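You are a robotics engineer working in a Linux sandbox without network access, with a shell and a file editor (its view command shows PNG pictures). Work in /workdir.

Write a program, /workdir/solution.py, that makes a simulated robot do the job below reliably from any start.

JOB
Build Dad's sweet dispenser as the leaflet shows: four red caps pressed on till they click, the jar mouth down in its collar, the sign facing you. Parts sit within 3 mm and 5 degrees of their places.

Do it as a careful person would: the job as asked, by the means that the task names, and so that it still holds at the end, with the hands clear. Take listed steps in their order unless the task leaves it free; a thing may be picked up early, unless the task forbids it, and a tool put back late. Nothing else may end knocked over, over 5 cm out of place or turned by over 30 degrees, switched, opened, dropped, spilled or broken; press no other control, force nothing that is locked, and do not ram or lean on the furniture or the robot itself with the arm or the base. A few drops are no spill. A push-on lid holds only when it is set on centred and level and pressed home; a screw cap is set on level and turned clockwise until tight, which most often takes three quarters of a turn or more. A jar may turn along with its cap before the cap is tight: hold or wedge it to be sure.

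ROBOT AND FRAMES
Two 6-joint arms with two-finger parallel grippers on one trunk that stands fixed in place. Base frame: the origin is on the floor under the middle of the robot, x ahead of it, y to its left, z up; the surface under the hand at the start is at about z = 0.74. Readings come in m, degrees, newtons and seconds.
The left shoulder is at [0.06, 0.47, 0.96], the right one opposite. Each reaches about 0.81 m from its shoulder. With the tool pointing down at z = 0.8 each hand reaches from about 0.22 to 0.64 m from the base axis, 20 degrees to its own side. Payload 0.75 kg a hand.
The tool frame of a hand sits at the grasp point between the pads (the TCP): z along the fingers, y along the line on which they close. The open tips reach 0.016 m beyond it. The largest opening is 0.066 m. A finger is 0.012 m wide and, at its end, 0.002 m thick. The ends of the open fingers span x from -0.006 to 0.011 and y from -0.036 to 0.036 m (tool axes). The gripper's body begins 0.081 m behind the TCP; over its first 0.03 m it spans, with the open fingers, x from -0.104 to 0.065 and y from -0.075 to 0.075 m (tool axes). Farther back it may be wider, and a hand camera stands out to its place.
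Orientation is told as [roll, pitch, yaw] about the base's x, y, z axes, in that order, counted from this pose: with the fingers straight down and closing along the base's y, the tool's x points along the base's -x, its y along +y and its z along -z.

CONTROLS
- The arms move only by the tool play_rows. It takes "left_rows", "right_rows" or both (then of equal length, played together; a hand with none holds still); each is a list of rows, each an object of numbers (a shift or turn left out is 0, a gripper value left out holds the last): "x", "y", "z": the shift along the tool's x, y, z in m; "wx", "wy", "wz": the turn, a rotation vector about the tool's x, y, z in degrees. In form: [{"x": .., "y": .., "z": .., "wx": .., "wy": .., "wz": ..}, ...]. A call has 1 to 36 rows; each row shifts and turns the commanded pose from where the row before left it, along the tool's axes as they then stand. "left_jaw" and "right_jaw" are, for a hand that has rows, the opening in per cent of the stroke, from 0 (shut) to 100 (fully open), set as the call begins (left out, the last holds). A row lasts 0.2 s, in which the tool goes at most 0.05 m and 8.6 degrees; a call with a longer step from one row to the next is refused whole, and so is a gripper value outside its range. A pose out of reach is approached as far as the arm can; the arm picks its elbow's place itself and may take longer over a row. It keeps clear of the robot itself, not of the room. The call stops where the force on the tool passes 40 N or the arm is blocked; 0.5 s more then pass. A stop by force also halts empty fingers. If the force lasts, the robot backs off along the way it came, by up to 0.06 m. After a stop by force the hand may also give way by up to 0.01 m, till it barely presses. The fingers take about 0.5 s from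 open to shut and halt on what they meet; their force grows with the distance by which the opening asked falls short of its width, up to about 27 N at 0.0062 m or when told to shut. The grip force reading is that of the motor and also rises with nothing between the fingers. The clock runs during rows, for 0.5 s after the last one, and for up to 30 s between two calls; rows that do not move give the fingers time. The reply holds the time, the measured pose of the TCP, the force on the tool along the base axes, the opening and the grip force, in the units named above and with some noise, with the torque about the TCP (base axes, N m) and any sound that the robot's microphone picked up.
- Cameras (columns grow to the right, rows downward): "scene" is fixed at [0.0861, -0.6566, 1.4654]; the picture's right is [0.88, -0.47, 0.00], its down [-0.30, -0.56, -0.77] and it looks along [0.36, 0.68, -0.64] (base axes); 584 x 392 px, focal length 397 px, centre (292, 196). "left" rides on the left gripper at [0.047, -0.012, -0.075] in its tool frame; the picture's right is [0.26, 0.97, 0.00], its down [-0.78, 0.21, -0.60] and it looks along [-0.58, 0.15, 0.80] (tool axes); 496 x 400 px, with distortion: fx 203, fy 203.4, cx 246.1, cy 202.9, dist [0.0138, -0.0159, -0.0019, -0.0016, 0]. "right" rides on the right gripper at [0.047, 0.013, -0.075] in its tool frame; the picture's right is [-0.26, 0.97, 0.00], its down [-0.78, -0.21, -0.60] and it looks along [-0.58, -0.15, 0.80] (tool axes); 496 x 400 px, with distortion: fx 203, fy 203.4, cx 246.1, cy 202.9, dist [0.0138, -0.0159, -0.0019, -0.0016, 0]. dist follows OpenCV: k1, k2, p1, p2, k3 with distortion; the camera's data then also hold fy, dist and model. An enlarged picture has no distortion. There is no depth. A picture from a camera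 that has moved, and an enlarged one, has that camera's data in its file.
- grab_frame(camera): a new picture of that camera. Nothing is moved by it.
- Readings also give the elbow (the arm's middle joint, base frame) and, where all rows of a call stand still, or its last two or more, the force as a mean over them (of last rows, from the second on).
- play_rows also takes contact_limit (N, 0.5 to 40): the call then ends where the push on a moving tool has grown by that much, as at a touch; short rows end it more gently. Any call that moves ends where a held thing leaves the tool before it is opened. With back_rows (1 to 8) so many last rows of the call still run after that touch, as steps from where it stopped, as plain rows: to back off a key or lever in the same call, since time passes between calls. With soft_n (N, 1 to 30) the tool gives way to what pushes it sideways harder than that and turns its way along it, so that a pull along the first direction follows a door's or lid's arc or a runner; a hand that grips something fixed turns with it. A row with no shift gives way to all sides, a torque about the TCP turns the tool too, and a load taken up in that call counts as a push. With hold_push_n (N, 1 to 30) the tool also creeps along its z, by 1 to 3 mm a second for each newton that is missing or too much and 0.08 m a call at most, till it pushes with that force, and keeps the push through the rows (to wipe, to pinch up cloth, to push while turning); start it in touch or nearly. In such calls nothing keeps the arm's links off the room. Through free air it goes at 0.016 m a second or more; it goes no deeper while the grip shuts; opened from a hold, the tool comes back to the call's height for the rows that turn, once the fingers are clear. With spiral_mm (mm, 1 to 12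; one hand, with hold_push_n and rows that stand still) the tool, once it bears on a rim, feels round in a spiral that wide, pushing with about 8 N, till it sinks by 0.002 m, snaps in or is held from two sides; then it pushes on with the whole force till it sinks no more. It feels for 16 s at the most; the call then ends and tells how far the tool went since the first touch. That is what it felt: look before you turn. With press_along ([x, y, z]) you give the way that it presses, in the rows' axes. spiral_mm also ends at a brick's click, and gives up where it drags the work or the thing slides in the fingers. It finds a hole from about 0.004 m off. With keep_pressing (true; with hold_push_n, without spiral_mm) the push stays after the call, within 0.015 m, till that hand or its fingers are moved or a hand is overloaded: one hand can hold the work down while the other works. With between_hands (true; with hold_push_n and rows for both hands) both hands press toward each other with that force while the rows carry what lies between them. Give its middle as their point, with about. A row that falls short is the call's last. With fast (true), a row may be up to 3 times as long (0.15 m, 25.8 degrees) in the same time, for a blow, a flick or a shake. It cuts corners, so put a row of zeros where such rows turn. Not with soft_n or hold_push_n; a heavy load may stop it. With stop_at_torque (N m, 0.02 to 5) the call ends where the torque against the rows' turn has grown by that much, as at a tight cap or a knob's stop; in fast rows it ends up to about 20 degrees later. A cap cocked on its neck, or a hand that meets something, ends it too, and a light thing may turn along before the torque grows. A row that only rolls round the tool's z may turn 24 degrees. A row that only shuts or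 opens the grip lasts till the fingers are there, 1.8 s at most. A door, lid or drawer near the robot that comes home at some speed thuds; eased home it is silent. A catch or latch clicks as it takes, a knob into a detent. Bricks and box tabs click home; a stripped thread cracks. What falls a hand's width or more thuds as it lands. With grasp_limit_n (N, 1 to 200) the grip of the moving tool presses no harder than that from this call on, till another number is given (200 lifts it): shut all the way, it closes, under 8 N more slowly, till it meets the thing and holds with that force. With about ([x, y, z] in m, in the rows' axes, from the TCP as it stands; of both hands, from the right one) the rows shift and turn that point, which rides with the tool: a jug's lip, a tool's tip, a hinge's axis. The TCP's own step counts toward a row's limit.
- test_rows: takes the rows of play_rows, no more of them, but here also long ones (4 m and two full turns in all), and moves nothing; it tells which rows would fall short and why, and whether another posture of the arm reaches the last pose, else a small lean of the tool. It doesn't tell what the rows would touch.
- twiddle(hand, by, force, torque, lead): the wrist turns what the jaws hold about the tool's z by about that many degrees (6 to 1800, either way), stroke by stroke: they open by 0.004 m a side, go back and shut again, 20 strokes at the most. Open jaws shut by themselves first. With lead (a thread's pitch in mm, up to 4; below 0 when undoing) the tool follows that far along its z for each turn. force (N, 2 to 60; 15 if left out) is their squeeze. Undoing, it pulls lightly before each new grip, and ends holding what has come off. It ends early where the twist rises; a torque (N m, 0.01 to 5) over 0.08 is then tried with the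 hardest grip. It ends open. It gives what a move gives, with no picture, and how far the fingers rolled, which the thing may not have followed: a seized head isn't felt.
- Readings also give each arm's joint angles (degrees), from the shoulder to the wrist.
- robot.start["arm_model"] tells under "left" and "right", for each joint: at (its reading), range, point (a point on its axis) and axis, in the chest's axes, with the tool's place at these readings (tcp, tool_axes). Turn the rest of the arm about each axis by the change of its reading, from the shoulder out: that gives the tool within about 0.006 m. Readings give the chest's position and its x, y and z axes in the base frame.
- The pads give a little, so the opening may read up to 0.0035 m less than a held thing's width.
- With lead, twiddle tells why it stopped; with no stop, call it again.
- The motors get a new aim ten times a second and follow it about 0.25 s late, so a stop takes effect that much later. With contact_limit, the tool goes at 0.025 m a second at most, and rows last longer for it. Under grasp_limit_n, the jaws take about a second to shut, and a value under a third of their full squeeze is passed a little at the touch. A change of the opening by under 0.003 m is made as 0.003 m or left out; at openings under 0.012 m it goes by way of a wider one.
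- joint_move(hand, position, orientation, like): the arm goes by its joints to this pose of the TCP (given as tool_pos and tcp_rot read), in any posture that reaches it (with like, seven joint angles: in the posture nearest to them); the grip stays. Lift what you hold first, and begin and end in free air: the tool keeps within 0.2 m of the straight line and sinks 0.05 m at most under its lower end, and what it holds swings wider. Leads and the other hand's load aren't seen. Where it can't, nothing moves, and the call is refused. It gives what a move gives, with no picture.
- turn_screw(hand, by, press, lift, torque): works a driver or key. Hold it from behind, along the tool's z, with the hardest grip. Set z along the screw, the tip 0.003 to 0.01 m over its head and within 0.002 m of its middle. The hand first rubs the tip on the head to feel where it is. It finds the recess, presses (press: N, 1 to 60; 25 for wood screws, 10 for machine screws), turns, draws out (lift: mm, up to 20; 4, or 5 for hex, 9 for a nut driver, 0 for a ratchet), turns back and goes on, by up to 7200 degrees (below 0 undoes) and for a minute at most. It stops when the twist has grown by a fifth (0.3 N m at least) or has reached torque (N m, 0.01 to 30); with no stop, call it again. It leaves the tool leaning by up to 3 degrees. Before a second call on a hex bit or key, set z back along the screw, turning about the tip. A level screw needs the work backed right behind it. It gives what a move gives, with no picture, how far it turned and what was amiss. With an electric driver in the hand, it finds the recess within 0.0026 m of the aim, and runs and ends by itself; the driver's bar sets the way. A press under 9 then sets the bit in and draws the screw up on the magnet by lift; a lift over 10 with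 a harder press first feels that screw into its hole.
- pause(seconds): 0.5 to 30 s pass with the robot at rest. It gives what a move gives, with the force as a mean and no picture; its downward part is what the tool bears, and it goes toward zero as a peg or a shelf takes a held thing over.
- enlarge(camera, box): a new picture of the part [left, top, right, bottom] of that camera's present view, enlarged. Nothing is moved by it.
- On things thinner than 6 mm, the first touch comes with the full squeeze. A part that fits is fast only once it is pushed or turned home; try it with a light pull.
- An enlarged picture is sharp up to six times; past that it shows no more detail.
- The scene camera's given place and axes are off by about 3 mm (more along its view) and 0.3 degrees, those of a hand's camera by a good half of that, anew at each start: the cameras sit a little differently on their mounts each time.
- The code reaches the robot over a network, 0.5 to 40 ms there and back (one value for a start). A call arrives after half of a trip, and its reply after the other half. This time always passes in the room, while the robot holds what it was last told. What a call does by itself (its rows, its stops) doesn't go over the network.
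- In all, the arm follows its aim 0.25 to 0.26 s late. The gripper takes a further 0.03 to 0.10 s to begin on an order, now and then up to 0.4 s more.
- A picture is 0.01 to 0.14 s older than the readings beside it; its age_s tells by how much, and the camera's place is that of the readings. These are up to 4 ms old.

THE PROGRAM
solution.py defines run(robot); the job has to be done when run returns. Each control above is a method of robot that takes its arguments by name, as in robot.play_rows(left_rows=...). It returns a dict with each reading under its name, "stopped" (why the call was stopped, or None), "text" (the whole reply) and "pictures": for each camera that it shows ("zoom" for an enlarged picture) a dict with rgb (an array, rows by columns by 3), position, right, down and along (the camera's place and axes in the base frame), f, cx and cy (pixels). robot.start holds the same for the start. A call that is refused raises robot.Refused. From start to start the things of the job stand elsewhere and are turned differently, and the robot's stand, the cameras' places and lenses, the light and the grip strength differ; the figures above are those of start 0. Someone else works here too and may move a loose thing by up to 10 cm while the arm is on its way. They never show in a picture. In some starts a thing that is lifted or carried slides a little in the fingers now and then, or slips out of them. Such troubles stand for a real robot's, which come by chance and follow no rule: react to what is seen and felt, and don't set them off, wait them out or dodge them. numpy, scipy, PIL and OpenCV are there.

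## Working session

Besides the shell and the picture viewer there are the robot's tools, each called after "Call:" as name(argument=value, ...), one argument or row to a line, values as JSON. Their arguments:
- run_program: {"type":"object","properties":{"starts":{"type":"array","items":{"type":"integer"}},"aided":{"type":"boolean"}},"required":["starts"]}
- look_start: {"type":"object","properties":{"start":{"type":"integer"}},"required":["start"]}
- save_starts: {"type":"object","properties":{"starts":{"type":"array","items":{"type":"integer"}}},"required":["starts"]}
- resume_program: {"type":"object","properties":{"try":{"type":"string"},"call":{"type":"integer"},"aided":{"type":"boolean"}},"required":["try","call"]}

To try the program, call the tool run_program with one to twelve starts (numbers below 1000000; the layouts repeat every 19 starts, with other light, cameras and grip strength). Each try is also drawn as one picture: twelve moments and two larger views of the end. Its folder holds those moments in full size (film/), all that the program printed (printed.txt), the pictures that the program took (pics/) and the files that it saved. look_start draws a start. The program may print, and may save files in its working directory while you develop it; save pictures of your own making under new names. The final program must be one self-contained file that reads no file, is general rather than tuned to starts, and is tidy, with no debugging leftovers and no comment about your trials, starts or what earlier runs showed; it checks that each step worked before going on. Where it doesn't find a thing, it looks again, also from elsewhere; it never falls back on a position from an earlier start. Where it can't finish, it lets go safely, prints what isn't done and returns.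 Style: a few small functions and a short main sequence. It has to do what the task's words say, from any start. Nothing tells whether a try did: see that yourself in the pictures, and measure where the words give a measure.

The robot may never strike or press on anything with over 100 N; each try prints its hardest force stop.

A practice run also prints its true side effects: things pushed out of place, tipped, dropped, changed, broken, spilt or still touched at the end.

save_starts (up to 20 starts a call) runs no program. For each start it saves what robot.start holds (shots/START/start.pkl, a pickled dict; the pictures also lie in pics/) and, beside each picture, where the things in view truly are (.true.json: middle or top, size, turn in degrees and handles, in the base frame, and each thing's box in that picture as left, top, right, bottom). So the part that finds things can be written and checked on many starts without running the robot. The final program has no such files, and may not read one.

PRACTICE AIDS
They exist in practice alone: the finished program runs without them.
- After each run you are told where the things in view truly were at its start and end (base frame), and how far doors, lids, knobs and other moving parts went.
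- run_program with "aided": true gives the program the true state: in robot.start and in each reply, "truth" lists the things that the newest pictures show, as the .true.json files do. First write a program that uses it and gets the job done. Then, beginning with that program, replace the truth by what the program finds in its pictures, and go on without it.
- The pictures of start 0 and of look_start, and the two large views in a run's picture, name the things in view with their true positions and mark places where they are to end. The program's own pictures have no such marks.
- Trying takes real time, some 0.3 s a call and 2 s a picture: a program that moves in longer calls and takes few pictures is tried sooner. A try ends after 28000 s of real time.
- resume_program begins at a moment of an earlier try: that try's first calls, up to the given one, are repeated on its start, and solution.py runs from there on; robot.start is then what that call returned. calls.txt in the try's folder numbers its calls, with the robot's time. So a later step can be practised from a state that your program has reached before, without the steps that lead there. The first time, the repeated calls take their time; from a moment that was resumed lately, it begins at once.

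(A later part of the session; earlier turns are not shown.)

```bash
cd /workdir && cat src/p1_geo.py src/p2_kit.py
```

```text
"""Builds the sweet dispenser of the leaflet with two arms and their hand cameras.

Lengths are in mm and angles in degrees; a pose is a 4 x 4 matrix. Every part has an edge model
that is found and tracked in the pictures. The oak base also serves to calibrate the arms.
"""
import itertools

import cv2
import numpy as np
from scipy.optimize import least_squares
from scipy.spatial import ConvexHull
from scipy.spatial.transform import Rotation

# ------------------------------------------------------------------------------------ poses


def pose(shift=(0, 0, 0), turn=(0, 0, 0)):
    """A pose from a shift and a rotation vector."""
    T = np.eye(4)
    T[:3, :3] = cv2.Rodrigues(np.radians(np.array(turn, float)))[0]
    T[:3, 3] = shift
    return T


def flat(x, y, z, yaw=0.0):
    return pose((x, y, z), (0, 0, yaw))


def inv(T):
    out = np.eye(4)
    out[:3, :3] = T[:3, :3].T
    out[:3, 3] = -T[:3, :3].T @ T[:3, 3]
    return out


def apply(T, points):
    return np.asarray(points, float) @ T[:3, :3].T + T[:3, 3]


def six(T):
    """The shift and the rotation vector of a pose."""
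    return np.r_[T[:3, 3], Rotation.from_matrix(T[:3, :3]).as_rotvec(degrees=True)]


def from_six(values):
    return pose(values[:3], values[3:])


def raised(T, height):
    return pose((0, 0, height)) @ T


def between(A, B, share):
    return A @ from_six(share * six(inv(A) @ B))


def yaw_of(T):
    return np.degrees(np.arctan2(T[1, 0] - T[0, 1], T[0, 0] + T[1, 1]))


def angle(a, b):
    return np.degrees(np.arccos(np.clip(unit(a) @ unit(b), -1, 1)))


def wrap(degrees, period=360.0):
    return (degrees + period / 2) % period - period / 2


def norm(v):
    return np.linalg.norm(v, axis=-1)


def unit(v):
    return np.asarray(v, float) / (norm(v) + 1e-12)


def span(reach, step):
    """Even steps from -reach to reach."""
    count = int(round(reach / step))
    return np.arange(-count, count + 1) * step


X, Y, Z = np.eye(3)

# ------------------------------------------------------------------------------------ shapes


def box(x, y, z):
    """Corners of a box; each side is a (low, high) pair or a half width."""
    return np.array(list(itertools.product(*[(-s, s) if np.isscalar(s) else s for s in (x, y, z)])), float)


def lathe(profile, at=(0, 0, 0), axis=2, sides=32):
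    """Corners of a turned solid with a profile of (radius, height) pairs."""
    a = np.arange(sides) * 2 * np.pi / sides
    rings = [np.c_[r * np.cos(a), r * np.sin(a), np.full(sides, h)] for r, h in profile]
    return np.roll(np.vstack(rings), axis - 2, axis=1) + at


def rod(radius, low, high, at=(0, 0, 0), axis=2, sides=32):
    return lathe([(radius, low), (radius, high)], at, axis, sides)


def rounded(half_x, half_y, radius, z):
    """A ring of corners: a rectangle with round corners at height z."""
    a = np.radians((np.arange(4)[:, None] * 90 + np.linspace(0, 90, 6)).ravel())
    sx, sy = np.repeat([1, -1, -1, 1], 6), np.repeat([1, 1, -1, -1], 6)
    return np.c_[sx * (half_x - radius) + radius * np.cos(a), sy * (half_y - radius) + radius * np.sin(a), np.full(24, z)]


class Solid:
    """A convex solid: its face planes, and its edges with the normals beside them."""

    def __init__(self, corners):
        hull = ConvexHull(corners)
        self.corners, self.planes = corners, np.unique(hull.equations.round(5), axis=0)
        edges = {}
        for face, (ids, others) in enumerate(zip(hull.simplices, hull.neighbors)):
            for k, other in enumerate(others):
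                n1, n2 = hull.equations[face, :3], hull.equations[other, :3]
                if n1 @ n2 < 0.9999:
                    edges[tuple(sorted(np.delete(ids, k)))] = (n1, n2)
        self.edges = [(corners[i], corners[j], *edges[i, j]) for i, j in sorted(edges)]

    def distance(self, points):
        """Signed distance, nearly; below 0 inside."""
        return (self.planes[:, :3] @ points.T + self.planes[:, 3:]).max(0)

    def crossing(self, eye, rays, grow):
        """Where rays enter and leave the solid, as parts of their length."""
        slope = self.planes[:, :3] @ rays.T
        slope[np.abs(slope) < 1e-9] = 1e-9
        t = (grow - self.planes[:, :3] @ eye - self.planes[:, 3])[:, None] / slope
        return np.where(slope < 0, t, -np.inf).max(0), np.where(slope > 0, t, np.inf).min(0)


class Shape:
    """Convex solids with convex cuts, and points along all edges that a camera may see."""

    def __init__(self, adds, cuts=(), step=2.53):
        self.adds, self.cuts = [Solid(c) for c in adds], [Solid(c) for c in cuts]
        self.corners = np.vstack(adds)
        self.middle = (self.corners.min(0) + self.corners.max(0)) / 2
        self.radius = norm(self.corners - self.middle).max()
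        rows = []
        for solid in self.adds + self.cuts:
            for a, b, n1, n2 in solid.edges:
                smooth, length = n1 @ n2 > 0.88, norm(b - a)
                count = 0 if smooth and solid in self.cuts else int(length / step) + 1
                rows += [np.r_[a + (k + 0.5) / count * (b - a), (b - a) / length, n1, n2, smooth, length / count]
                         for k in range(count)]
        rows = np.array(rows)
        across = np.cross(rows[:, 3:6], rows[:, 6:9])
        filled = sum(self.holds(rows[:, :3] + 0.15 * (np.cos(a) * rows[:, 6:9] + np.sin(a) * across)).astype(int)
                     for a in (np.arange(16) + 0.5) * np.pi / 8)
        rows = rows[(filled > 0) & (filled < 16) & ((filled != 8) | (rows[:, 12] > 0))]
        self.points, self.along, self.n1, self.n2 = rows[:, 0:3], rows[:, 3:6], rows[:, 6:9], rows[:, 9:12]
        self.smooth, self.length = rows[:, 12] > 0, rows[:, 13]
        self.walls = [np.array([p for p in cut.planes if self.backs(cut, p)]) for cut in self.cuts]

    def backs(self, cut, plane):
        """Whether there is material behind this face of a cut."""
        face = cut.corners[np.abs(cut.corners @ plane[:3] + plane[3]) < 0.01]
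        return self.holds((0.9 * face + 0.1 * face.mean(0)) + 0.3 * plane[:3]).any()

    def holds(self, points):
        inside = np.any([s.distance(points) < 0 for s in self.adds], axis=0)
        for cut in self.cuts:
            inside &= cut.distance(points) > 0
        return inside

    def distance(self, points):
        """Signed distance, nearly; below 0 inside."""
        distance = np.min([s.distance(points) for s in self.adds], axis=0)
        for walls in self.walls:
            distance = np.maximum(distance, -(walls[:, :3] @ points.T + walls[:, 3:]).max(0))
        return distance

    def hides(self, eye, points, grow=-0.1):
        """Which of the points lie behind this shape as seen from the eye (all in its frame)."""
        rays = points - eye
        cuts = [c.crossing(eye, rays, 0.1) for c in self.cuts]
        hidden = np.zeros(len(points), bool)
        for solid in self.adds:
            enter, leave = solid.crossing(eye, rays, grow)
            enter, leave = np.maximum(enter, 0), np.minimum(leave, 0.999)
            for t in [enter] + [out for _, out in cuts]:
                solid_here = (t >= enter) & (t < leave)
                for a, b in cuts:
                    solid_here &= (t < a) | (t >= b)
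                hidden |= solid_here
        return hidden

    def outline(self, eye, most=10000):
        """Indices of the edge points that show from the eye, thinned out evenly."""
        rays = self.points - eye
        rim = (rays * self.n1).sum(1) * (rays * self.n2).sum(1) < 0
        ids = np.flatnonzero(~self.smooth | rim)
        ids = ids[::len(ids) // most + 1]
        return ids[~self.hides(eye, self.points[ids])]


class Node:
    """Something that has a pose, in the room or riding on a parent."""

    def __init__(self, local=None, parent=None):
        self.local, self.parent = local, parent

    @property
    def pose(self):
        return self.local if self.parent is None else self.parent.pose @ self.local

    def put(self, T, parent=None):
        self.local, self.parent = T if parent is None else inv(parent.pose) @ T, parent

    def chain(self):
        return [self] + ([] if self.parent is None else self.parent.chain())

# ------------------------------------------------------------------------------------ the kit
# Each part's frame is that of the finished dispenser: x to the right, y to the back, z up.

TABLE, TRAY_FLOOR, BASE_THICK = 740.0, 6.0, 30.0
BOTH = (-1, 1)
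OAK, PINE, BIRCH, GLASS = (0.33, -0.3, 0.28), (0.22, -0.31, 0.26), (0.1, -0.17, 0.2), (-0.2, 0.03, 0.2)
TEAL, RED, GREY = (-0.65, 0.08, 0.4), (0.95, -0.06, 0.45), (0.03, 0.03, 0.19)


class Kind:
    """What is known of one sort of part.

    tint, patches: its colour, and points of its body that show it.
    grips: (point, closing axis, width) for the pads.
    twins: turns about z that leave it the same.
    depth: how far it goes into its seat.
    """

    def __init__(self, shape, tint, patches, grips=(), twins=(0,), depth=0.0, clear=False):
        self.shape, self.tint, self.patches = shape, tint, np.array(patches, float)
        self.grips, self.twins, self.depth, self.clear = grips, twins, depth, clear

    def colour(self, logs):
        """How well pixels, given as logarithms, have this kind's tint: (red - green, blue - green, tolerance)."""
        if self.tint is None:
            return np.ones(logs.shape[:-1], np.float32)
        off = np.hypot(logs[..., 0] - logs[..., 1] - self.tint[0], logs[..., 2] - logs[..., 1] - self.tint[1])
        return np.exp(-(off / self.tint[2]) ** 4)


class Thing(Node):
    """A part or a tray. A part has a seat, given from the base, and parts that it rests on there."""

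    def __init__(self, name, kind, seat=None, supports=()):
        super().__init__()
        self.name, self.kind, self.shape, self.seat, self.supports = name, kind, kind.shape, seat, supports

    @property
    def twin(self):
        """The turn that leaves this part the same and brings it nearest to its seat."""
        yaw = yaw_of(inv(self.chain()[-1].pose @ self.seat) @ self.pose)
        return pose(turn=Z * min(self.kind.twins, key=lambda twin: abs(wrap(twin - yaw))))

    @property
    def corners(self):
        return apply(self.pose, self.shape.corners)

    @property
    def middle(self):
        return apply(self.pose, self.shape.middle)


def peg(radius, tip, low, high, x, y):
    return lathe([(radius, low), (radius, high - 2.3), (tip, high)], (x, y, 0), sides=16)


def grips_round(height, width):
    return [((0, 0, height), pose(turn=Z * yaw)[:3, 0], width) for yaw in range(0, 180, 15)]


def sheet(half_width, height, tint, twins, depth, clear=False):
    return Kind(Shape([box(half_width, 2, (0, height))]), tint, box(half_width - 8, 0.1, (22, height - 8)),
                [((x, 0, height - 9), Y, 4) for x in (0, -11, 11)], twins, depth, clear)


def tray(fittings, slots):
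    rim = [box(150, (s * 141, s * 145), (0, 14)) for s in BOTH] + [box((s * 146, s * 150), 145, (0, 14)) for s in BOTH]
    patches = [(x, y, TRAY_FLOOR) for x in span(130, 65) for y in span(125, 62)]
    return Kind(Shape([box(150, 145, (0, TRAY_FLOOR))] + rim + fittings, slots, step=4.1), BIRCH, patches)


ANY_TURN = tuple(range(0, 360, 15))
BASE = Kind(Shape([box(100, 85, (-28, 0))] + [peg(3.7, 2.9, 0, 9.5, 0, y) for y in (5, 45)],
                  [box((s * 34 - 9.5, s * 34 + 9.5), (-17.5, 67.5), (-12, 0)) for s in BOTH]
                  + [rod(23.8, -4.5, 0, (0, -51.2, 0)), box((40.5, 91.5), (-64.5, -59.5), (-9, 0))]),
            OAK, box(75, 65, (0, 0)), [((0, y, -4), X, 49) for y in (15, 0, 30)] + [((0, 5, 9.5), a, 7.4) for _, a, _ in grips_round(0, 0)])
CHUTE = Kind(Shape([np.array([(x, y, z) for x in (-24, 24) for y, z in ((-42, 0), (42, 0), (42, 37.8), (-42, 12))])]),
             TEAL, box(15, 32, (8, 10)), [((0, 8, 12), X, 48)], depth=9.5)
BOARD = Kind(Shape([box(8.9, 41.9, (0, 112))] + [peg(3, 1.9, 112, 132.5, 0, 20 * s) for s in BOTH],
                   [box((3.7, 8.9), (s * 31.65, s * 36.75), (52, 112)) for s in BOTH] + [box(8.9, 5.7, (81, 112))]),
             PINE, box(3, 25, (30, 95)), [((0, 0, 72), X, 17.8)], depth=12)
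DRUM = Kind(Shape([rod(23, -23.8, 23.8, axis=0), rod(4.9, -46, 48, axis=0, sides=16),
                   lathe([(14, 48), (16, 50), (16, 59), (14, 61)], axis=0)]),
            RED, box((52, 57), 5, 5), [((x, 0, 0), Y, 46) for x in (4, -4, 12)], depth=49)
PANE = sheet(29.5, 59.5, None, (0, 180), 60, clear=True)
PANEL = sheet(29.5, 59.5, TEAL, (0, 180), 60)
SIGN = sheet(25, 46, GREY, (0,), 9)
PLATE = Kind(Shape([box(46, 42, (0, 11.9)), rod(28.5, 11.9, 26)],
                   [rod(24.4, 11.9, 26), rod(18, 0, 11.9)] + [rod(3.85, 0, 11.9, (34 * a, 20 * b, 0), sides=16) for a in BOTH for b in BOTH]),
             PINE, box(38, 34, (11, 11)), grips_round(20, 57), (0, 180), 20.5)
CAP = Kind(Shape([lathe([(8, 0), (8, 11.7), (7.1, 14), (5.5, 15.5)], sides=24)]),
           RED, box(3, 3, (5, 11)), grips_round(8.5, 16), ANY_TURN, 8.6)
JAR = Kind(Shape([np.vstack([rounded(25.1, 25.1, 9.1, 95), rounded(27, 27, 11, 92.4), rounded(27, 27, 11, 28.7), rod(22.6, 16.2, 16.2)]),
                  rod(22.6, 0, 16.2)]),
           GLASS, box(14, 14, (40, 80)), [((0, 0, 74), a, 54) for a in (X, Y)], (0, 90, 180, 270), 14, clear=True)
DISH = Kind(Shape([lathe([(21, 0), (27, 17.5)])], [lathe([(20.2, 3), (25.1, 17.5)])]),
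            GREY, box(12, 12, (5, 12)), grips_round(13, 54), ANY_TURN, 4.5)
WOODWORK_TRAY = tray([box((-121, -10), (16.5, 123.5), (6, 17.5))] + [box((x - 4.8, x + 4.8), (-89, -63), (6, 38)) for x in (11, 80)],
                     [box((x - 9.5, x + 9.5), (27.5, 112.5), (10, 17.5)) for x in (-100, -30)]
                     + [box((x - 4.8, x + 4.8), (-81.7, -70.3), (28, 38)) for x in (11, 80)])
FITTINGS_TRAY = tray([box(135, (93, 117), (6, 22))],
                     [box((x - half, x + half), (102.4, 107.6), (10, 22)) for x, half in ((-92, 26), (0, 30.5), (92, 30.5))])
WOODWORK, FITTINGS = (BOARD, DRUM, CHUTE, DISH), (PANEL, SIGN, PANE, PLATE, CAP, JAR)
RACK_SLOTS = {BOARD: [(-100, 70, 10), (-30, 70, 10)], DRUM: [(45.5, -76, 33)],
              PANE: [(92, 105, 10), (0, 105, 10)], PANEL: [(0, 105, 10), (92, 105, 10)], SIGN: [(-92, 105, 10)]}


def leaflet_parts():
    """The parts in the order of the leaflet's steps."""
    boards = [Thing(name + " side board", BOARD, flat(x, 25, -12, yaw)) for name, x, yaw in (("right", 34, 180), ("left", -34, 0))]
    plate = Thing("top plate", PLATE, flat(0, 25, 100), boards)
    caps = [Thing("cap %d" % (k + 1), CAP, flat(x, y, 111.9), [boards[x < 0]])
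            for k, (x, y) in enumerate(((-34, 45), (-34, 5), (34, 45), (34, 5)))]
    return [Thing("chute", CHUTE, flat(0, 25, 0)), *boards, Thing("drum", DRUM, flat(0, 25, 73.9), boards),
            Thing("acrylic pane", PANE, flat(0, -9.2, 40), boards), Thing("back panel", PANEL, flat(0, 59.2, 40), boards),
            plate, *caps, Thing("jar", JAR, flat(0, 25, 111.9), [plate]),
            Thing("dish", DISH, flat(0, -51.2, -4.5)), Thing("sign", SIGN, flat(66, -62, -9))]
```

```bash
cd /workdir && cat src/p3_arm.py
```

```text
# ------------------------------------------------------------------------------------ arms

LINKS = [((0, 0, 0), Z), ((0, 0, 0), Y), ((60, 0, 300), Y), ((0, 0, 0), Z), ((0, 0, 300), Y), ((0, 0, 0), Z)]
UPPER_ARM, FOREARM, HAND = np.hypot(60, 300), 300.0, 199.7
JOINT_LOW, JOINT_HIGH = np.array([-150, -60, 33, -150, 15, -170]), np.array([150, 80, 160, 150, 121, 170])
PLAY = np.array([0.28, 0.56, 0.36, 0, 0, 0.2])
STIFFNESS = np.array([43, 265, 227, 10, 37, 10.4]) * 1000 * np.pi / 180
DOWN = pose(turn=(0, 180, 0))
FULL_GAP = 66.0
PAD, TIP = np.array([3.0, 0, 11]), np.array([3.0, 0, 16])


class Stuck(Exception):
    """A step that cannot be done as planned."""


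def frames(joints):
    """Poses of the six joints and of the tool, from the shoulder."""
    T, out = np.eye(4), []
    for (shift, axis), turn in zip(LINKS, joints):
        T = T @ pose(shift, axis * turn)
        out.append(T)
    return out + [T @ pose((0, 0, HAND))]


def joints_for(T):
    """Joint angles for a tool pose given from the shoulder; out of reach the arm comes out straight."""
    wrist = T[:3, 3] - HAND * T[:3, 2]
    d = np.clip(norm(wrist), 50, UPPER_ARM + FOREARM - 1e-6)
    waist, crook = np.degrees(np.arctan2(wrist[1], wrist[0])), np.degrees(np.arctan2(60, 300))
    upper = angle(wrist, Z) - np.degrees(np.arccos((UPPER_ARM**2 + d**2 - FOREARM**2) / (2 * UPPER_ARM * d)))
    bend = np.degrees(np.arccos((d**2 - UPPER_ARM**2 - FOREARM**2) / (2 * UPPER_ARM * FOREARM)))
    R = (pose(turn=Z * waist) @ pose(turn=Y * (upper + bend)))[:3, :3].T @ T[:3, :3]
    hand = np.degrees([np.arctan2(R[1, 2], R[0, 2]), np.arccos(np.clip(R[2, 2], -1, 1)), np.arctan2(R[2, 1], -R[2, 0])])
    return np.r_[waist, upper - crook, bend + crook, hand]


def joint_room(joints):
    """How far the joints are from the nearest limit; the elbow's limit is the stretched arm."""
    return min((joints - JOINT_LOW).min(), (JOINT_HIGH - joints).min())


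def finger_corners(side):
    """One finger with its pad at y = 0."""
    rings = [box((-1.5, 8.4), (0, 1.5), (16, 16)), box((-22, 21), (5.5, 22.5), (-40, -40)),
             box(27, (6, 27), (-57, -50)), box(18, (6, 27), (-75, -75))]
    return np.vstack(rings) * [1, side, 1]


FINGERS = {side: Shape([finger_corners(side)], step=6) for side in (-1, 1)}
PALM = Shape([box(28, 75, (-102, -76)), box((28, 66), 30, (-102, -70)), box((-125, -28), 24, (-142, -95)),
              box(36, 45, (-215, -102))], step=14)
LOWER_ARM = Shape([box(36, 40, (0, 325))], step=25)


def camera_pose(picture):
    T = np.eye(4)
    T[:3, :3] = Rotation.from_matrix(np.c_[picture["right"], picture["down"], picture["along"]]).as_matrix()
    T[:3, 3] = 1000 * np.asarray(picture["position"])
    return T


def row_between(A, B):
    step = six(inv(A) @ B) * [1e-3, 1e-3, 1e-3, 1, 1, 1]
    return dict(zip(("x", "y", "z", "wx", "wy", "wz"), step.tolist()))


def in_steps(start, end, pace):
    """Joint vectors from after start to end, with the tool going at most pace mm from one to the next."""
    count, excess = 0, 2
    while excess > 1:
        count = int(count * excess) + 1
        path = [start + (end - start) * k / count for k in range(count + 1)]
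        poses = [frames(q)[-1] for q in path]
        steps = np.array([six(inv(A) @ B) for A, B in zip(poses, poses[1:])])
        excess = max(norm(steps[:, :3]).max() / pace, norm(steps[:, 3:]).max() / min(8.2, pace / 2.5))
    return path[1:]


class Arm(Node):
    """One arm. Its pose is where the tool truly is: the readings, put right by the errors found so far.

    The errors are offsets of the joints, of the camera's mount and of the shoulder, six values each.
    A joint trails its command by its droop, and by its play to the side from which it came.
    """

    ERROR_SPREAD = np.array([1.5, 1.5, 1.5, 5, 5, 5, 2, 2, 2, 0.2, 0.2, 0.2, 6, 6, 6, 0.3, 0.3, 0.3])

    def __init__(self, robot, name):
        super().__init__()
        self.robot, self.name, self.side = robot, name, 1 if name == "left" else -1
        self.shoulder = pose((60, 470 * self.side, 960))
        self.errors, self.load, self.hold, self.other = np.zeros(18), None, Node(pose(PAD), self), None
        self.read(robot.start)
        self.command, self.droop, self.heading = self.told_joints, np.zeros(6), np.zeros(6)
        self.goal = self.told_joints
        self.lens = robot.start["pictures"][name]
        self.mount = inv(self.told) @ camera_pose(self.lens)

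    def read(self, reply):
        T = pose(1000 * np.array(reply[self.name + "_tool_pos"]))
        T[:3, :3] = Rotation.from_euler("xyz", reply[self.name + "_tcp_rot"], degrees=True).as_matrix()
        self.reply, self.gap = reply, 1000 * reply[self.name + "_finger_gap"]
        self.set_told(T @ DOWN)

    def set_told(self, told):
        self.told, self.told_joints = told, joints_for(inv(self.shoulder) @ told)
        self.joints = self.told_joints + self.errors[:6]
        self.root = self.shoulder @ from_six(self.errors[12:])
        self.local = self.tool_at(self.joints)

    @property
    def eye(self):
        """The camera's pose in the tool's frame."""
        return from_six(self.errors[6:12]) @ self.mount

    def camera_for(self, told_joints, errors):
        tool = self.shoulder @ from_six(errors[12:]) @ frames(told_joints + errors[:6])[-1]
        return tool @ from_six(errors[6:12]) @ self.mount

    def tool_at(self, joints):
        return self.root @ frames(joints)[-1]

    def solve(self, T):
        return joints_for(inv(self.root) @ T)

    def room(self, T):
        return joint_room(self.solve(T) - self.errors[:6])

    def fingers(self, T, gap):
        return [(FINGERS[side], T @ pose((0, side * gap / 2, 0))) for side in (-1, 1)]

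    def body(self, joints, gap):
        """Shapes and poses of the fingers, the palm and the forearm."""
        links = frames(joints)
        T = self.root @ links[-1]
        return self.fingers(T, gap) + [(PALM, T), (LOWER_ARM, self.root @ links[3])]

    @property
    def carried(self):
        """The load's pose in the tool's frame."""
        return self.hold.local @ self.load.local

    @property
    def bound_for(self):
        """The pose at which the last command would leave the tool if nothing held it back."""
        return self.tool_at(self.goal + self.errors[:6])

    def jacobian(self, point):
        """How a point on the tool shifts, and the tool turns, for each degree of each joint."""
        links = [self.root @ T for T in frames(self.joints)]
        axes = [(T[:3, :3] @ axis, T[:3, 3]) for T, (_, axis) in zip(links, LINKS)]
        return np.array([np.r_[np.radians(np.cross(axis, point - at)), axis] for axis, at in axes]).T

    def play(self, commands, **options):
        """Send the arm through these commanded joint angles, one set a row."""
        for first in range(0, len(commands), 36):
            poses = [frames(q)[-1] for q in [self.command] + commands[first:first + 36]]
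            rows = [row_between(a, b) for a, b in zip(poses, poses[1:])]
            self.read(self.robot.play_rows(**{self.name + "_rows": rows}, **options))
            self.command = commands[first:first + 36][-1]
            if self.reply["stopped"]:
                self.command, self.goal, self.heading = self.told_joints + self.droop, self.told_joints, np.zeros(6)
                raise Stuck("the %s arm was stopped: %s" % (self.name, self.reply["stopped"]))

    def follow(self, path, pace, free=True):
        """Go through a list of joint vectors, at most pace mm a row. In free air, learn the droop from the end."""
        commands, start, heading = [self.command], self.goal, np.zeros(6)
        for end in (q - self.errors[:6] for q in path):
            moves = np.abs(end - self.goal) > 0.03
            heading = np.where(moves, np.sign(end - self.goal), heading)
            lead = np.where(moves, self.droop + PLAY * heading, commands[-1] - self.goal)
            commands += [self.goal + lead] if len(commands) == 1 else []
            commands += in_steps(commands[-1], end + lead, pace)
            self.goal = end
        self.play(commands[1:] + commands[-1:] * (4 if pace > 20 else 2))
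        self.heading = heading
        if free:
            self.learn_droop(1.0 if np.abs(self.goal - start).max() > 3 else 0.6)

    def learn_droop(self, share=1.0):
        """Count further moves from where the arm has got to. For free air only."""
        lag = self.command - self.told_joints
        likely = np.where(self.heading != 0, lag - PLAY * self.heading, np.clip(self.droop, lag - PLAY, lag + PLAY))
        self.droop = self.droop + share * (likely - self.droop)
        excess = self.droop - np.clip(self.droop, -2.5, 2.5)
        self.command, self.droop = self.command - excess, self.droop - excess
        self.goal = np.where(PLAY > 0, self.told_joints, self.command - self.droop)

    def slide(self, T, pace=15.0, free=True):
        """Go straight to a tool pose."""
        start = self.bound_for
        step = six(inv(start) @ T)
        count = int(max(norm(step[:3]) / 15, norm(step[3:]) / 6)) + 1
        self.follow([self.solve(between(start, T, (k + 1) / count)) for k in range(count)], pace, free)

    def nudge(self, point, shift, yaw, free=True):
        """Shift a point on the tool and turn it by a little, leaving the waist and the elbow at rest."""
        used, J = [1, 3, 4, 5], self.jacobian(point)[[0, 1, 2, 5]]
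        end = self.goal.copy()
        end[used] = self.told_joints[used] + np.linalg.solve(J[:, used], np.r_[shift, yaw])
        self.follow([end + self.errors[:6]], 6, free)

    def relax(self):
        """Stop pressing on whatever holds the arm back."""
        self.play(in_steps(self.command, self.told_joints + self.droop, 15) + [self.told_joints + self.droop] * 2)
        self.goal, self.heading = self.told_joints, np.zeros(6)

    def jaw(self, gap):
        self.play([self.command] * 3, **{self.name + "_jaw": float(np.clip(100 * gap / FULL_GAP, 0, 100))})

    def picture(self, points=None, margin=1.15):
        """An enlarged picture of the hand's camera that holds these points."""
        size, centre = np.array(self.lens["rgb"].shape[1::-1], float), np.array([self.lens["cx"], self.lens["cy"]])
        low, high = np.zeros(2), size
        if points is not None:
            P = apply(inv(self.pose @ self.eye), points)
            pixels = np.clip(self.lens["f"] * P[:, :2] / np.maximum(P[:, 2:], 10) + centre, 0, size)
            half = size / 2 * np.clip((margin * np.ptp(pixels, axis=0) / size).max(), 1 / 6, 1)
            middle = np.clip((pixels.min(0) + pixels.max(0)) / 2, half, size - half)
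            low, high = middle - half, middle + half
        data = self.robot.enlarge(camera=self.name, box=np.r_[low, high].round(1).tolist())["pictures"]["zoom"]
        self.set_told(camera_pose(data) @ inv(self.mount))
        return View(data, self)
```

```bash
cd /workdir && cat src/p4_see.py
```

```text
# ------------------------------------------------------------------------------------ pictures

HEADINGS = 12


class View(Node):
    """A picture without distortion from a hand's camera; its pose is the camera's."""

    def __init__(self, data, arm):
        super().__init__(arm.pose @ arm.eye)
        self.rgb, self.f, self.centre = data["rgb"], data["f"], np.array([data["cx"], data["cy"]]) - 0.5
        self.size, self.told_joints = np.array(self.rgb.shape[1::-1]), arm.told_joints
        self.fingers = [(shape, inv(self.pose) @ T) for shape, T in arm.fingers(arm.pose, arm.gap)]
        self.other_arm = [(shape, inv(self.pose) @ T) for shape, T in arm.other.body(arm.other.joints, arm.other.gap)]
        self.logs = np.log(cv2.GaussianBlur(self.rgb.astype(np.float32), (0, 0), 1.5) + 6)
        self.tone = cv2.GaussianBlur(np.sqrt(self.rgb.astype(np.float32)) * 16, (0, 0), 0.8)

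    def project(self, points):
        """Pixels of points that are given in the camera's frame."""
        return self.f * points[..., :2] / np.maximum(points[..., 2:], 1.0) + self.centre

    def inside(self, pixels, margin=3):
        return ((pixels > margin) & (pixels < self.size - 1 - margin)).all(-1)

    def normals(self, points, along):
        """Unit normals of edges in the picture, and their pixels for each mm of length."""
        tangent = self.project(points + 0.1 * along) - self.project(points - 0.1 * along)
        size = norm(tangent) + 1e-9
        return tangent[:, ::-1] * [1, -1] / size[:, None], size / 0.2

    def shows(self, points, blockers):
        """Which points of the camera's frame are hidden neither by a finger nor by one of these things."""
        seen = self.inside(self.project(points)) & (points[:, 2] > 10)
        covers = [(shape, T, 1.0) for shape, T in self.fingers] + [(shape, T, 2.5) for shape, T in self.other_arm]
        covers += [(t.shape, inv(self.pose) @ t.pose, -0.3) for t in blockers]
        for shape, T, grow in covers:
            middle = apply(T, shape.middle)
            near = seen & (norm(np.cross(points, middle)) < (shape.radius + 2) * norm(points))
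            if near.any():
                seen[near] = ~shape.hides(inv(T)[:3, 3], apply(inv(T), points[near]), grow)
        return seen

    def edges_near(self, pixels, normals, reach):
        """Offsets and strengths of the colour steps across each pixel."""
        s = np.arange(-reach - 2, reach + 2.1, 1.0)
        profile = 0
        for t in (-2, -1, 0, 1, 2):
            at = ((pixels + t * normals[:, ::-1] * [1, -1])[:, None] + s[:, None] * normals[:, None]).astype(np.float32)
            profile = profile + cv2.remap(self.tone, at[..., 0], at[..., 1], cv2.INTER_LINEAR, None, cv2.BORDER_REPLICATE)
        step = norm(profile[:, 2:] - profile[:, :-2]) / 10
        left, mid, right = step[:, :-2], step[:, 1:-1], step[:, 2:]
        offsets = s[2:-2] + np.clip(0.5 * (right - left) / np.maximum(2 * mid - left - right, 1e-6), -1, 1)
        return offsets, np.where((mid > left) & (mid >= right) & (mid > 1.5), mid, 0)

    def edge_maps(self, spread):
        """For each heading, how strong an edge of that heading lies within spread pixels."""
        gx, gy = cv2.Sobel(self.tone, -1, 1, 0) / 8, cv2.Sobel(self.tone, -1, 0, 1) / 8
        xx, yy, xy = [cv2.GaussianBlur(g.sum(2), (0, 0), 1.0) for g in (gx * gx, gy * gy, gx * gy)]
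        power, heading = np.sqrt(np.hypot(xx - yy, 2 * xy)), np.arctan2(2 * xy, xx - yy) / 2
        power = np.maximum(power - 1, 0)
        disc = cv2.getStructuringElement(cv2.MORPH_ELLIPSE, (2 * int(spread) + 1,) * 2)
        maps = [cv2.dilate(power / (power + 3) * np.cos(heading - k * np.pi / HEADINGS) ** 16, disc) for k in range(HEADINGS)]
        return np.array([cv2.GaussianBlur(m, (0, 0), 0.3 + spread / 2) for m in maps])

    def tinted(self, thing):
        """How well the picture has a thing's colour where it stands."""
        pixels = self.project(apply(inv(self.pose) @ thing.pose, thing.kind.patches))
        u, v = pixels[self.inside(pixels)].round().astype(int).T
        return thing.kind.colour(self.logs[v, u]).sum() / max(len(u), 1)

    def finger_mask(self):
        mask = np.zeros(self.rgb.shape[:2], np.uint8)
        for shape, T in self.fingers:
            points = apply(T, np.vstack([shape.points, shape.corners]))
            pixels = np.clip(self.project(points[points[:, 2] > 5]), -2e4, 2e4)
            cv2.fillConvexPoly(mask, cv2.convexHull(pixels.astype(np.int32)), 1)
        return mask > 0


class Edges:
    """The points on a thing's edges that a view shows."""

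    def __init__(self, view, thing, others):
        self.view, self.thing = view, thing
        C = inv(view.pose) @ thing.pose
        ids = thing.shape.outline(inv(C)[:3, 3])
        blockers = [t for t in others if t is not thing and t.local is not None and not t.kind.clear]
        self.ids = ids[view.shows(apply(C, thing.shape.points[ids]), blockers)]

    def measure(self, blur):
        """Offsets to the nearest edges of the picture, their weights, and their gradients in the room."""
        view, shape = self.view, self.thing.shape
        C = inv(view.pose) @ self.thing.pose
        P = apply(C, shape.points[self.ids])
        normals, scale = view.normals(P, shape.along[self.ids] @ C[:3, :3].T)
        self.pixels = view.project(P)
        offsets, strength = view.edges_near(self.pixels, normals, int(2.2 * blur + 2))
        merit = strength / (strength + 4) * np.exp(-offsets**2 / (2 * blur**2))
        best = (np.arange(len(P)), merit.argmax(1))
        self.share = np.minimum(shape.length[self.ids] * scale, 8) / 8
        self.support = np.clip(((strength * np.exp(-offsets**2 / 2.5)).max(1) - 1.3) / 2.2, 0, 1)
        gradient = np.c_[normals, -(normals * P[:, :2]).sum(1) / P[:, 2]] * view.f / P[:, 2:]
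        return offsets[best], merit[best] * self.share, gradient @ view.pose[:3, :3].T

    def agreement(self):
        """The part of the model's edges that the picture bears out."""
        if len(self.ids) < 5:
            return 0.0
        self.measure(1.2)
        return float((self.support * self.share).sum() / (self.share.sum() + 1))


def fit(views, things, loose, others=(), blurs=(5, 4, 3, 2, 1.5, 1.2, 1.2)):
    """Move the loose nodes (node: six spreads) until the things' edges lie on those of the views.

    Gives each thing's agreement with the view that bears it out best.
    """
    nodes, moved = list(loose), np.zeros(6 * len(loose))
    stiffness = np.concatenate([1 / np.square(loose[n]) for n in nodes])
    for stage, blur in enumerate(blurs):
        if stage % 3 == 0:
            edges = [Edges(v, t, list(others) or things) for v in views for t in things]
        H, g = np.diag(stiffness), -stiffness * moved
        for e in (e for e in edges if len(e.ids) >= 5):
            offsets, weights, gradient = e.measure(blur)
            points, J = apply(e.thing.pose, e.thing.shape.points[e.ids]), np.zeros((len(offsets), len(g)))
            for k, node in enumerate(nodes):
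                sign, T = (node in e.thing.chain()) - (node is e.view), node.pose
                if sign:
                    lever = np.radians(np.cross(points - T[:3, 3], gradient))
                    J[:, 6 * k:6 * k + 6] = sign * np.c_[gradient @ T[:3, :3], lever @ T[:3, :3]]
            weights = weights / max(1.0, blur / 1.5) ** 2
            H, g = H + J.T @ (J * weights[:, None]), g + J.T @ (weights * offsets)
        step = np.linalg.solve(H, g)
        moved += step
        for k, node in enumerate(nodes):
            node.local = node.local @ from_six(step[6 * k:6 * k + 6])
    return {t: max(e.agreement() for e in edges if e.thing is t) for t in things}


def rank_poses(view, thing, turns, shifts, spread, count):
    """The poses, each one of the turns moved by one of the shifts, that suit the picture best."""
    maps, hidden, colour = view.edge_maps(spread), view.finger_mask(), thing.kind.colour(view.logs)
    shape, moves, found = thing.shape, (shifts @ view.pose[:3, :3]).astype(np.float32), []

    def mean_at(values, points, weights, moves):
        pixels = view.project(points.astype(np.float32)[None] + moves[:, None]) + 0.5
        u, v = [np.clip(pixels[..., k], 0, view.size[k] - 1).astype(int) for k in (0, 1)]
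        seen = (view.inside(pixels) & ~hidden[v, u]) * weights
        return (values(v, u) * seen).sum(1) / np.maximum(seen.sum(1), 0.6 * weights.sum())

    for T in turns:
        C = inv(view.pose) @ T
        tinted = mean_at(lambda v, u: colour[v, u], apply(C, thing.kind.patches), np.ones(len(thing.kind.patches)), moves)
        kept = np.flatnonzero(tinted > 0.25)
        if len(kept):
            ids = shape.outline(inv(C)[:3, 3] - shifts[kept].mean(0) @ T[:3, :3], 160)
            P = apply(C, shape.points[ids])
            normals, scale = view.normals(P + moves[kept].mean(0), shape.along[ids] @ C[:3, :3].T)
            heading = np.round(np.arctan2(normals[:, 1], normals[:, 0]) * HEADINGS / np.pi).astype(int) % HEADINGS
            score = mean_at(lambda v, u: maps[heading, v, u], P, shape.length[ids] * scale, moves[kept]) * (0.4 + 0.6 * tinted[kept])
            found += [(score[k], pose(shifts[kept[k]]) @ T) for k in np.argsort(-score)[:2]]
    return [T for _, T in sorted(found, key=lambda f: -f[0])[:count]]


def best_fit(view, thing, poses, spreads, others=()):
    """Fit a thing from each of these poses and leave it at the best; gives its agreement."""
    results = [(0.0, thing.local)]
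    for T in poses:
        thing.put(T, thing.parent)
        results.append((fit([view], [thing], {thing: spreads}, others)[thing], thing.local))
    agreement, thing.local = max(results, key=lambda r: r[0])
    return agreement


def grid(reach, step):
    return np.array([(x, y, 0) for x in span(reach, step) for y in span(reach, step)], float)
```

```bash
cd /workdir && cat src/p5_plan.py
```

```text
# ------------------------------------------------------------------------------------ getting about

ROOMY = 18.0


class Bench:
    """The robot's arms and everything that stands before them."""

    def __init__(self, robot):
        self.arms = [Arm(robot, "left"), Arm(robot, "right")]
        self.arms[0].other, self.arms[1].other = self.arms[::-1]
        self.base, self.parts = Thing("base", BASE), leaflet_parts()
        self.trays = [Thing("woodwork tray", WOODWORK_TRAY), Thing("fittings tray", FITTINGS_TRAY)]

    def tray_of(self, part):
        return self.trays[part.kind not in WOODWORK]

    def known(self):
        return [t for t in [self.base] + self.trays + self.parts if t.local is not None]

    def built(self):
        """The base and the parts that sit on it."""
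        return [t for t in self.known() if self.base in t.chain()]

    def standing(self, but=()):
        """Shapes and poses of the things that no hand holds."""
        return [(t.shape, t.pose) for t in self.known() if t not in but and all(t is not a.load for a in self.arms)]

    def floor(self, points):
        """The height of the surface under each point."""
        heights = np.full(len(points), TABLE)
        for thing, half, top in [(t, (146, 141), TRAY_FLOOR) for t in self.trays] + [(self.base, (100, 85), BASE_THICK)]:
            if thing.local is not None:
                heights[(np.abs(apply(inv(thing.pose), points)[:, :2]) < half).all(1)] = TABLE + top
        return heights

    def seat(self, part):
        """Where a part belongs, going by how the parts under it truly stand."""
        ideal, real = [], []
        for s in part.supports:
            rim = np.r_[s.seat[0, 3], part.seat[1, 3], part.seat[2, 3] + part.kind.depth]
            ideal.append(rim)
            real.append(apply(inv(self.base.pose) @ s.pose @ inv(s.seat @ s.twin), rim))
        shift = np.mean(real, axis=0) - np.mean(ideal, axis=0) if real else (0, 0, 0)
        yaw = np.degrees((real[0] - real[1])[1] / (ideal[0] - ideal[1])[0]) if len(real) == 2 else 0
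        return self.base.pose @ pose(shift) @ part.seat @ pose(turn=Z * yaw)


def clearance(moving, standing, enough=30.0):
    """The least distance between two lists of (shape, pose), and of the first from the table."""
    least = min([enough] + [apply(A, a.corners)[:, 2].min() - TABLE for a, A in moving])
    for (a, A), (b, B) in itertools.product(moving, standing):
        if least > 0 and norm(apply(A, a.middle) - apply(B, b.middle)) - a.radius - b.radius < least:
            T = inv(A) @ B
            for one, points in ((a, apply(T, b.points)), (b, apply(inv(T), a.points))):
                points = points[norm(points - one.middle) < one.radius + least]
                least = min(least, one.distance(points).min()) if len(points) else least
    return least


def swept(arm, joints):
    """The arm's body and its load at these joint angles."""
    load = [(arm.load.shape, arm.tool_at(joints) @ arm.carried)] if arm.load else []
    return arm.body(joints, arm.gap) + load


def path_is_clear(arm, path, standing, margin):
    for a, b in zip(path, path[1:]):
        count = int(np.abs(b - a) @ [10, 10, 8, 4, 4, 2] / 30) + 1
        if any(clearance(swept(arm, a + (b - a) * k / count), standing, margin) < margin for k in range(1, count + 1)):
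            return False
    return True


def obstacles(bench, arm):
    return bench.standing() + swept(arm.other, arm.other.joints)


def way_out(bench, arm, T):
    """The pose, on a straight line from a tight place, at which the arm and its load have room."""
    standing = obstacles(bench, arm)
    sides = [pose(turn=Z * yaw)[:3, :3] @ unit(Z + 0.5 * X) for yaw in range(0, 360, 45)]
    ways, best = [(0.0, way) for way in [Z, -T[:3, 2]] + sides], (clearance(swept(arm, arm.solve(T)), standing, ROOMY), T)
    least = best[0]
    for distance in range(8, 150, 8):
        if best[0] >= ROOMY:
            break
        poses = [(total, way, pose(distance * way) @ T) for total, way in ways]
        tried = [(clearance(swept(arm, arm.solve(P)), standing, ROOMY), total, way, P) for total, way, P in poses if arm.room(P) > 1]
        tried = sorted((t for t in tried if t[0] > 0.8 * least - 0.3), key=lambda t: -t[0] - t[1])[:3]
        ways = [(total + room, way) for room, total, way, _ in tried]
        best = max([best] + [(room, P) for room, _, _, P in tried], key=lambda b: b[0])
    return best[1]


def travel(bench, arm, T):
    """Go to a roomy tool pose by the lowest way that keeps clear of everything."""
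    ends, standing = [way_out(bench, arm, arm.pose), T], obstacles(bench, arm)
    start, end = [arm.solve(E) for E in ends]
    margin = max(min(clearance(swept(arm, q), standing, ROOMY) for q in (start, end)) - 2, 2)
    for needed in (margin, margin / 2):
        for height in (0, 30, 60, 100, 150, 200, 260):
            level = min(E[2, 3] for E in ends) + height
            vias = [arm.solve(raised(E, level - E[2, 3])) for E in ends if level > E[2, 3]]
            path = [start] + [np.clip(via, JOINT_LOW, JOINT_HIGH) for via in vias] + [end]
            if path_is_clear(arm, path, standing, needed):
                return arm.follow(path, 25 if arm.load else 40)
    raise Stuck("no clear way for the %s arm" % arm.name)


def go_to(bench, arm, T):
    """Go to a tool pose, the last stretch in a straight line if it is a tight place."""
    outside = way_out(bench, arm, T)
    travel(bench, arm, outside)
    if outside is not T:
        arm.slide(T)


def park(bench, arm):
    T = flat(270, 430 * arm.side, 1120) @ DOWN
    if norm(arm.pose[:3, 3] - T[:3, 3]) > 30:
        travel(bench, arm, T)


def lookout(arm, point, distance, lean, sideways, roll):
    """The tool pose whose camera sees a point past the fingers, leaning towards the shoulder and sideways."""
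    away = point - arm.shoulder[:3, 3]
    T = flat(*point, np.degrees(np.arctan2(away[1], away[0]))) @ pose(turn=(sideways, -lean, 0)) @ DOWN
    return T @ pose((0, 0, -distance), Z * roll) @ pose(turn=Y * 16) @ pose(-arm.eye[:3, 3])


def go_and_see(bench, arm, point, distance, lean=15, sideways=0, roll=0):
    """Go to the lookout with the least added lean that the arm reaches; False if there is none."""
    for more in range(0, 45, 5):
        T = lookout(arm, np.asarray(point, float), distance, lean + more, sideways, roll)
        if arm.room(T) > 6 and clearance(arm.body(arm.solve(T), arm.gap), bench.standing()) > 25:
            travel(bench, arm, T)
            return True
    return False


# ------------------------------------------------------------------------------------ calibration

CALIBRATION_VIEWS = [(20, 0, 0), (10, 20, 70), (40, -10, 80), (15, -25, 10), (35, -20, -70), (5, 5, -85), (35, 25, -10)]


def solve_errors(bench, sightings):
    """Find both arms' errors and the base's place from camera poses seen from the base; gives the misfits."""
    def misfit(values):
        base, rows = flat(*values[:2], TABLE + BASE_THICK, values[2]), []
        for arm, told_joints, seen in sightings:
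            errors = values[3:].reshape(2, -1)[bench.arms.index(arm)]
            rows.append(six(inv(arm.camera_for(told_joints, errors)) @ base @ seen) / np.repeat([0.6, 0.13], 3))
        return np.r_[np.ravel(rows), values[3:] / np.tile(Arm.ERROR_SPREAD, 2)]

    guess = np.r_[bench.base.pose[:2, 3], yaw_of(bench.base.pose), bench.arms[0].errors, bench.arms[1].errors]
    values = least_squares(misfit, guess, loss="soft_l1", f_scale=2.0, max_nfev=25).x
    bench.base.put(flat(*values[:2], TABLE + BASE_THICK, values[2]))
    for arm, errors in zip(bench.arms, values[3:].reshape(2, -1)):
        arm.errors = errors
        arm.set_told(arm.told)
    return np.abs(misfit(values)[:6 * len(sightings)]).reshape(-1, 6).max(1)


def spot_base(bench, arm):
    """Find the base from high up, before the arm's errors are known."""
    base, top = bench.base, TABLE + BASE_THICK
    for x, y, roll in ((490, -20, 0), (490, -20, 60), (490, -120, -50), (490, 80, 20)):
        if go_and_see(bench, arm, (x, y, top), 400, 20, 0, roll):
            view = arm.picture(box(240, 240, 0) + (x, y, top), 1.0)
            turns = [flat(x, y, top, yaw) for yaw in range(0, 360, 6)]
            if best_fit(view, base, rank_poses(view, base, turns, grid(210, 6), 4, 8), (20, 20, 15, 4, 4, 5)) > 0.7:
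                return solve_errors(bench, [(arm, view.told_joints, inv(base.pose) @ view.pose)])
            base.local = None
    raise Stuck("the base is not to be seen")


def sight_base(bench, arm, reach):
    """A list with the camera's pose as seen from the base, or an empty one."""
    base, expected = bench.base, bench.base.pose
    view = arm.picture(base.corners, 1.1 + reach / 100)
    turns = [expected @ pose(turn=Z * yaw) for yaw in span(reach / 6, 2.5)]
    agreement = best_fit(view, base, rank_poses(view, base, turns, grid(reach, 2.5), 3, 3), (20, 20, 20, 5, 5, 5))
    agreement = min(agreement, fit([view], [base], {base: (20, 20, 20, 5, 5, 5)})[base])
    seen = inv(base.pose) @ view.pose
    base.put(expected)
    return [(arm, view.told_joints, seen)] if agreement > 0.75 else []


def calibrate(bench):
    """Look at the base from several sides with each hand, and work out the errors of the arms' readings."""
    for arm in bench.arms:
        park(bench, arm)
    spot_base(bench, bench.arms[0])
    sightings = []
    for arm in bench.arms:
        count = 0
        for k, (lean, sideways, roll) in enumerate(CALIBRATION_VIEWS * 2):
            if count < 7 and go_and_see(bench, arm, bench.base.middle, 270 + 4 * k, lean, sideways, roll):
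                sightings += sight_base(bench, arm, 50 if count < 2 else 20)
                misfits = solve_errors(bench, sightings) if sightings else []
                if count > 3 and max(misfits) > 4:
                    del sightings[np.argmax(misfits)]
                count = sum(s[0] is arm for s in sightings)
        if count < 5:
            raise Stuck("the %s arm could not be calibrated" % arm.name)
        park(bench, arm)
    return solve_errors(bench, sightings)


# ------------------------------------------------------------------------------------ finding things

STANDING = (6, 6, 1.5, 0.4, 0.4, 6)
NEARLY = (1.5, 1.5, 1, 0.3, 0.3, 1)
SURE, LIKELY = 0.62, 0.66


def spread_for(view, point, step):
    """How many pixels half a step at this point makes."""
    return max(2.0, 0.6 * step * view.f / apply(inv(view.pose), point)[2])


def is_taken(bench, thing):
    """Whether a part stands where another one is known to be."""
    return thing in bench.parts and any(t is not thing and t in bench.parts and norm(t.middle - thing.middle) < 11 for t in bench.known())


def shows_most(bench, view, thing):
    whole = thing.shape.outline(apply(inv(thing.pose), view.pose[:3, 3]))
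    return len(Edges(view, thing, bench.known()).ids) > 0.55 * len(whole)


def likeness(bench, views, thing):
    """How well the views bear out a thing where it stands; one view alone does not do."""
    T, scores = thing.pose, []
    for view in views:
        if shows_most(bench, view, thing):
            agreement = fit([view], [thing], {thing: NEARLY}, bench.known(), (2.5, 2, 1.5, 1.2))[thing]
            scores.append(agreement * min(1.0, 0.5 + view.tinted(thing)))
            thing.put(T)
    return sum(scores) / max(len(scores), 1.6)


def standing_poses(bench, view, thing, centre, reach):
    """The likeliest poses of a thing that stands anywhere within reach of a point."""
    step = np.clip(thing.shape.radius / 8, 2.5, 5)
    shifts = grid(reach, step)
    if thing in bench.parts:
        shifts[:, 2] = bench.floor(shifts + centre) - TABLE
        shifts = shifts[shifts[:, 0] + centre[0] < bench.tray_of(thing).pose[0, 3] + 165]
        for other in (t for t in bench.parts if t.local is not None and t is not thing):
            shifts = shifts[norm(shifts[:, :2] + centre[:2] - other.middle[:2]) > 14]
    yaws = np.arange(0, 360 / len(thing.kind.twins), 15 if thing.kind.twins is ANY_TURN else 6)
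    yaws = span(24, 3) - 90 if thing in bench.trays else yaws
    turns = [flat(*centre[:2], TABLE - thing.shape.corners[:, 2].min(), yaw) for yaw in yaws]
    return rank_poses(view, thing, turns, shifts, spread_for(view, centre, step), 3)


def guesses(bench, views, thing, centre, reach):
    """Lists of (view, pose) to try: where a thing was last seen, in its rack, and then anywhere."""
    tray, yaws = bench.tray_of(thing), (0, 180) if thing.kind is BOARD else (0,)
    if thing.local is not None:
        yield list(itertools.product(views, [thing.pose]))
    if thing.kind in RACK_SLOTS:
        yield list(itertools.product(views, [tray.pose @ flat(*slot, yaw) for slot in RACK_SLOTS[thing.kind] for yaw in yaws]))
    if thing.kind not in (PANE, PANEL, SIGN):
        yield [(view, T) for view in views for T in standing_poses(bench, view, thing, centre, reach)]


def find(bench, views, thing, centre, reach):
    """Find a thing in the views of a place; False, with its pose as it was, unless they bear one out."""
    before = thing.local
    for tries in guesses(bench, views, thing, centre, reach):
        fitted, scored = [], [(0.0, None)]
        for view, T in tries:
            thing.put(T)
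            if not is_taken(bench, thing) and shows_most(bench, view, thing):
                fitted.append((fit([view], [thing], {thing: STANDING}, bench.known())[thing], thing.pose))
        for _, T in sorted(fitted, key=lambda f: -f[0])[:4]:
            thing.put(T)
            scored.append((likeness(bench, views, thing), T))
        score, thing.local = max(scored, key=lambda s: s[0])
        note("  find", thing.name, "%.2f" % score, thing.local is not None and six(thing.local), np.array([s[0] for s in scored]) * 10)
        if score > LIKELY:
            return True
        thing.local = before
    return False


def views_of(bench, arm, centre, reach):
    """Pictures of a place on the table from three sides."""
    views = []
    for sideways, roll in ((15, 35), (-15, -35), (0, 85), (0, 0), (0, -85)):
        if len(views) < 3 and go_and_see(bench, arm, centre, 150 + 1.3 * reach, 12, sideways * arm.side, roll * arm.side):
            views.append(arm.picture(rod(reach, 0, 40, centre), 1.0))
    return views


def find_at(bench, centre, reach, things):
    """Look for things round a point; gives those that are not there."""
    arm = bench.arms[int(centre[1] < 0)]
    park(bench, arm.other)
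    views = views_of(bench, arm, centre, reach)
    return [thing for thing in things if not find(bench, views, thing, centre, reach)]


def survey(bench):
    """Find the base, the trays and all loose parts afresh."""
    middle = np.r_[np.mean([t.pose[:2, 3] for t in bench.known() if t not in bench.parts], axis=0), TABLE]
    loose, missing = [p for kind in WOODWORK + FITTINGS for p in bench.parts if p.kind is kind and p.parent is None], []
    for tray, kinds, side in zip(bench.trays, (WOODWORK, FITTINGS), (1, -1)):
        centre = middle + (-50, 290 * side, 0) if tray.local is None else tray.pose[:3, 3]
        missing += find_at(bench, centre - 15 * X, 225, [tray] + [p for p in loose if p.kind in kinds])
    if any(tray in missing for tray in bench.trays):
        raise Stuck("a tray is not to be found")
    middle = np.mean([tray.pose[:3, 3] for tray in bench.trays], axis=0)
    missing += find_at(bench, middle, 225, [bench.base])
    places = [middle + (x, y, 0) for y in (0, 240, -240, 480, -480) for x in (-80, 80)]
    while missing and places:
        near = (bench.tray_of(missing[0]) if missing[0].local is None else missing[0]).middle
        near = near if missing[0].local is not None else near + (-50, 0.5 * (near - middle)[1], 0)
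        missing = find_at(bench, places.pop(np.argmin(norm(places - near))), 150, missing)
    if missing:
        raise Stuck("the %s is not to be found" % missing[0].name)


def look_again(bench, arm, thing, reach=14):
    """Refine a standing thing's pose from where the arm is; False if it is not there."""
    T, view = thing.pose, arm.picture(np.vstack([thing.corners + d for d in box(reach, reach, 0)]))
    turns = [T] if thing.kind.twins is ANY_TURN else [pose(T[:3, 3], Z * yaw) @ pose(-T[:3, 3]) @ T for yaw in span(reach, 3.5)]
    poses = [T] + rank_poses(view, thing, turns, grid(reach, 1.5), spread_for(view, thing.middle, 1.5), 2)
    if best_fit(view, thing, poses, STANDING, bench.known()) > SURE:
        return True
    thing.put(T, thing.parent)
    return False
```

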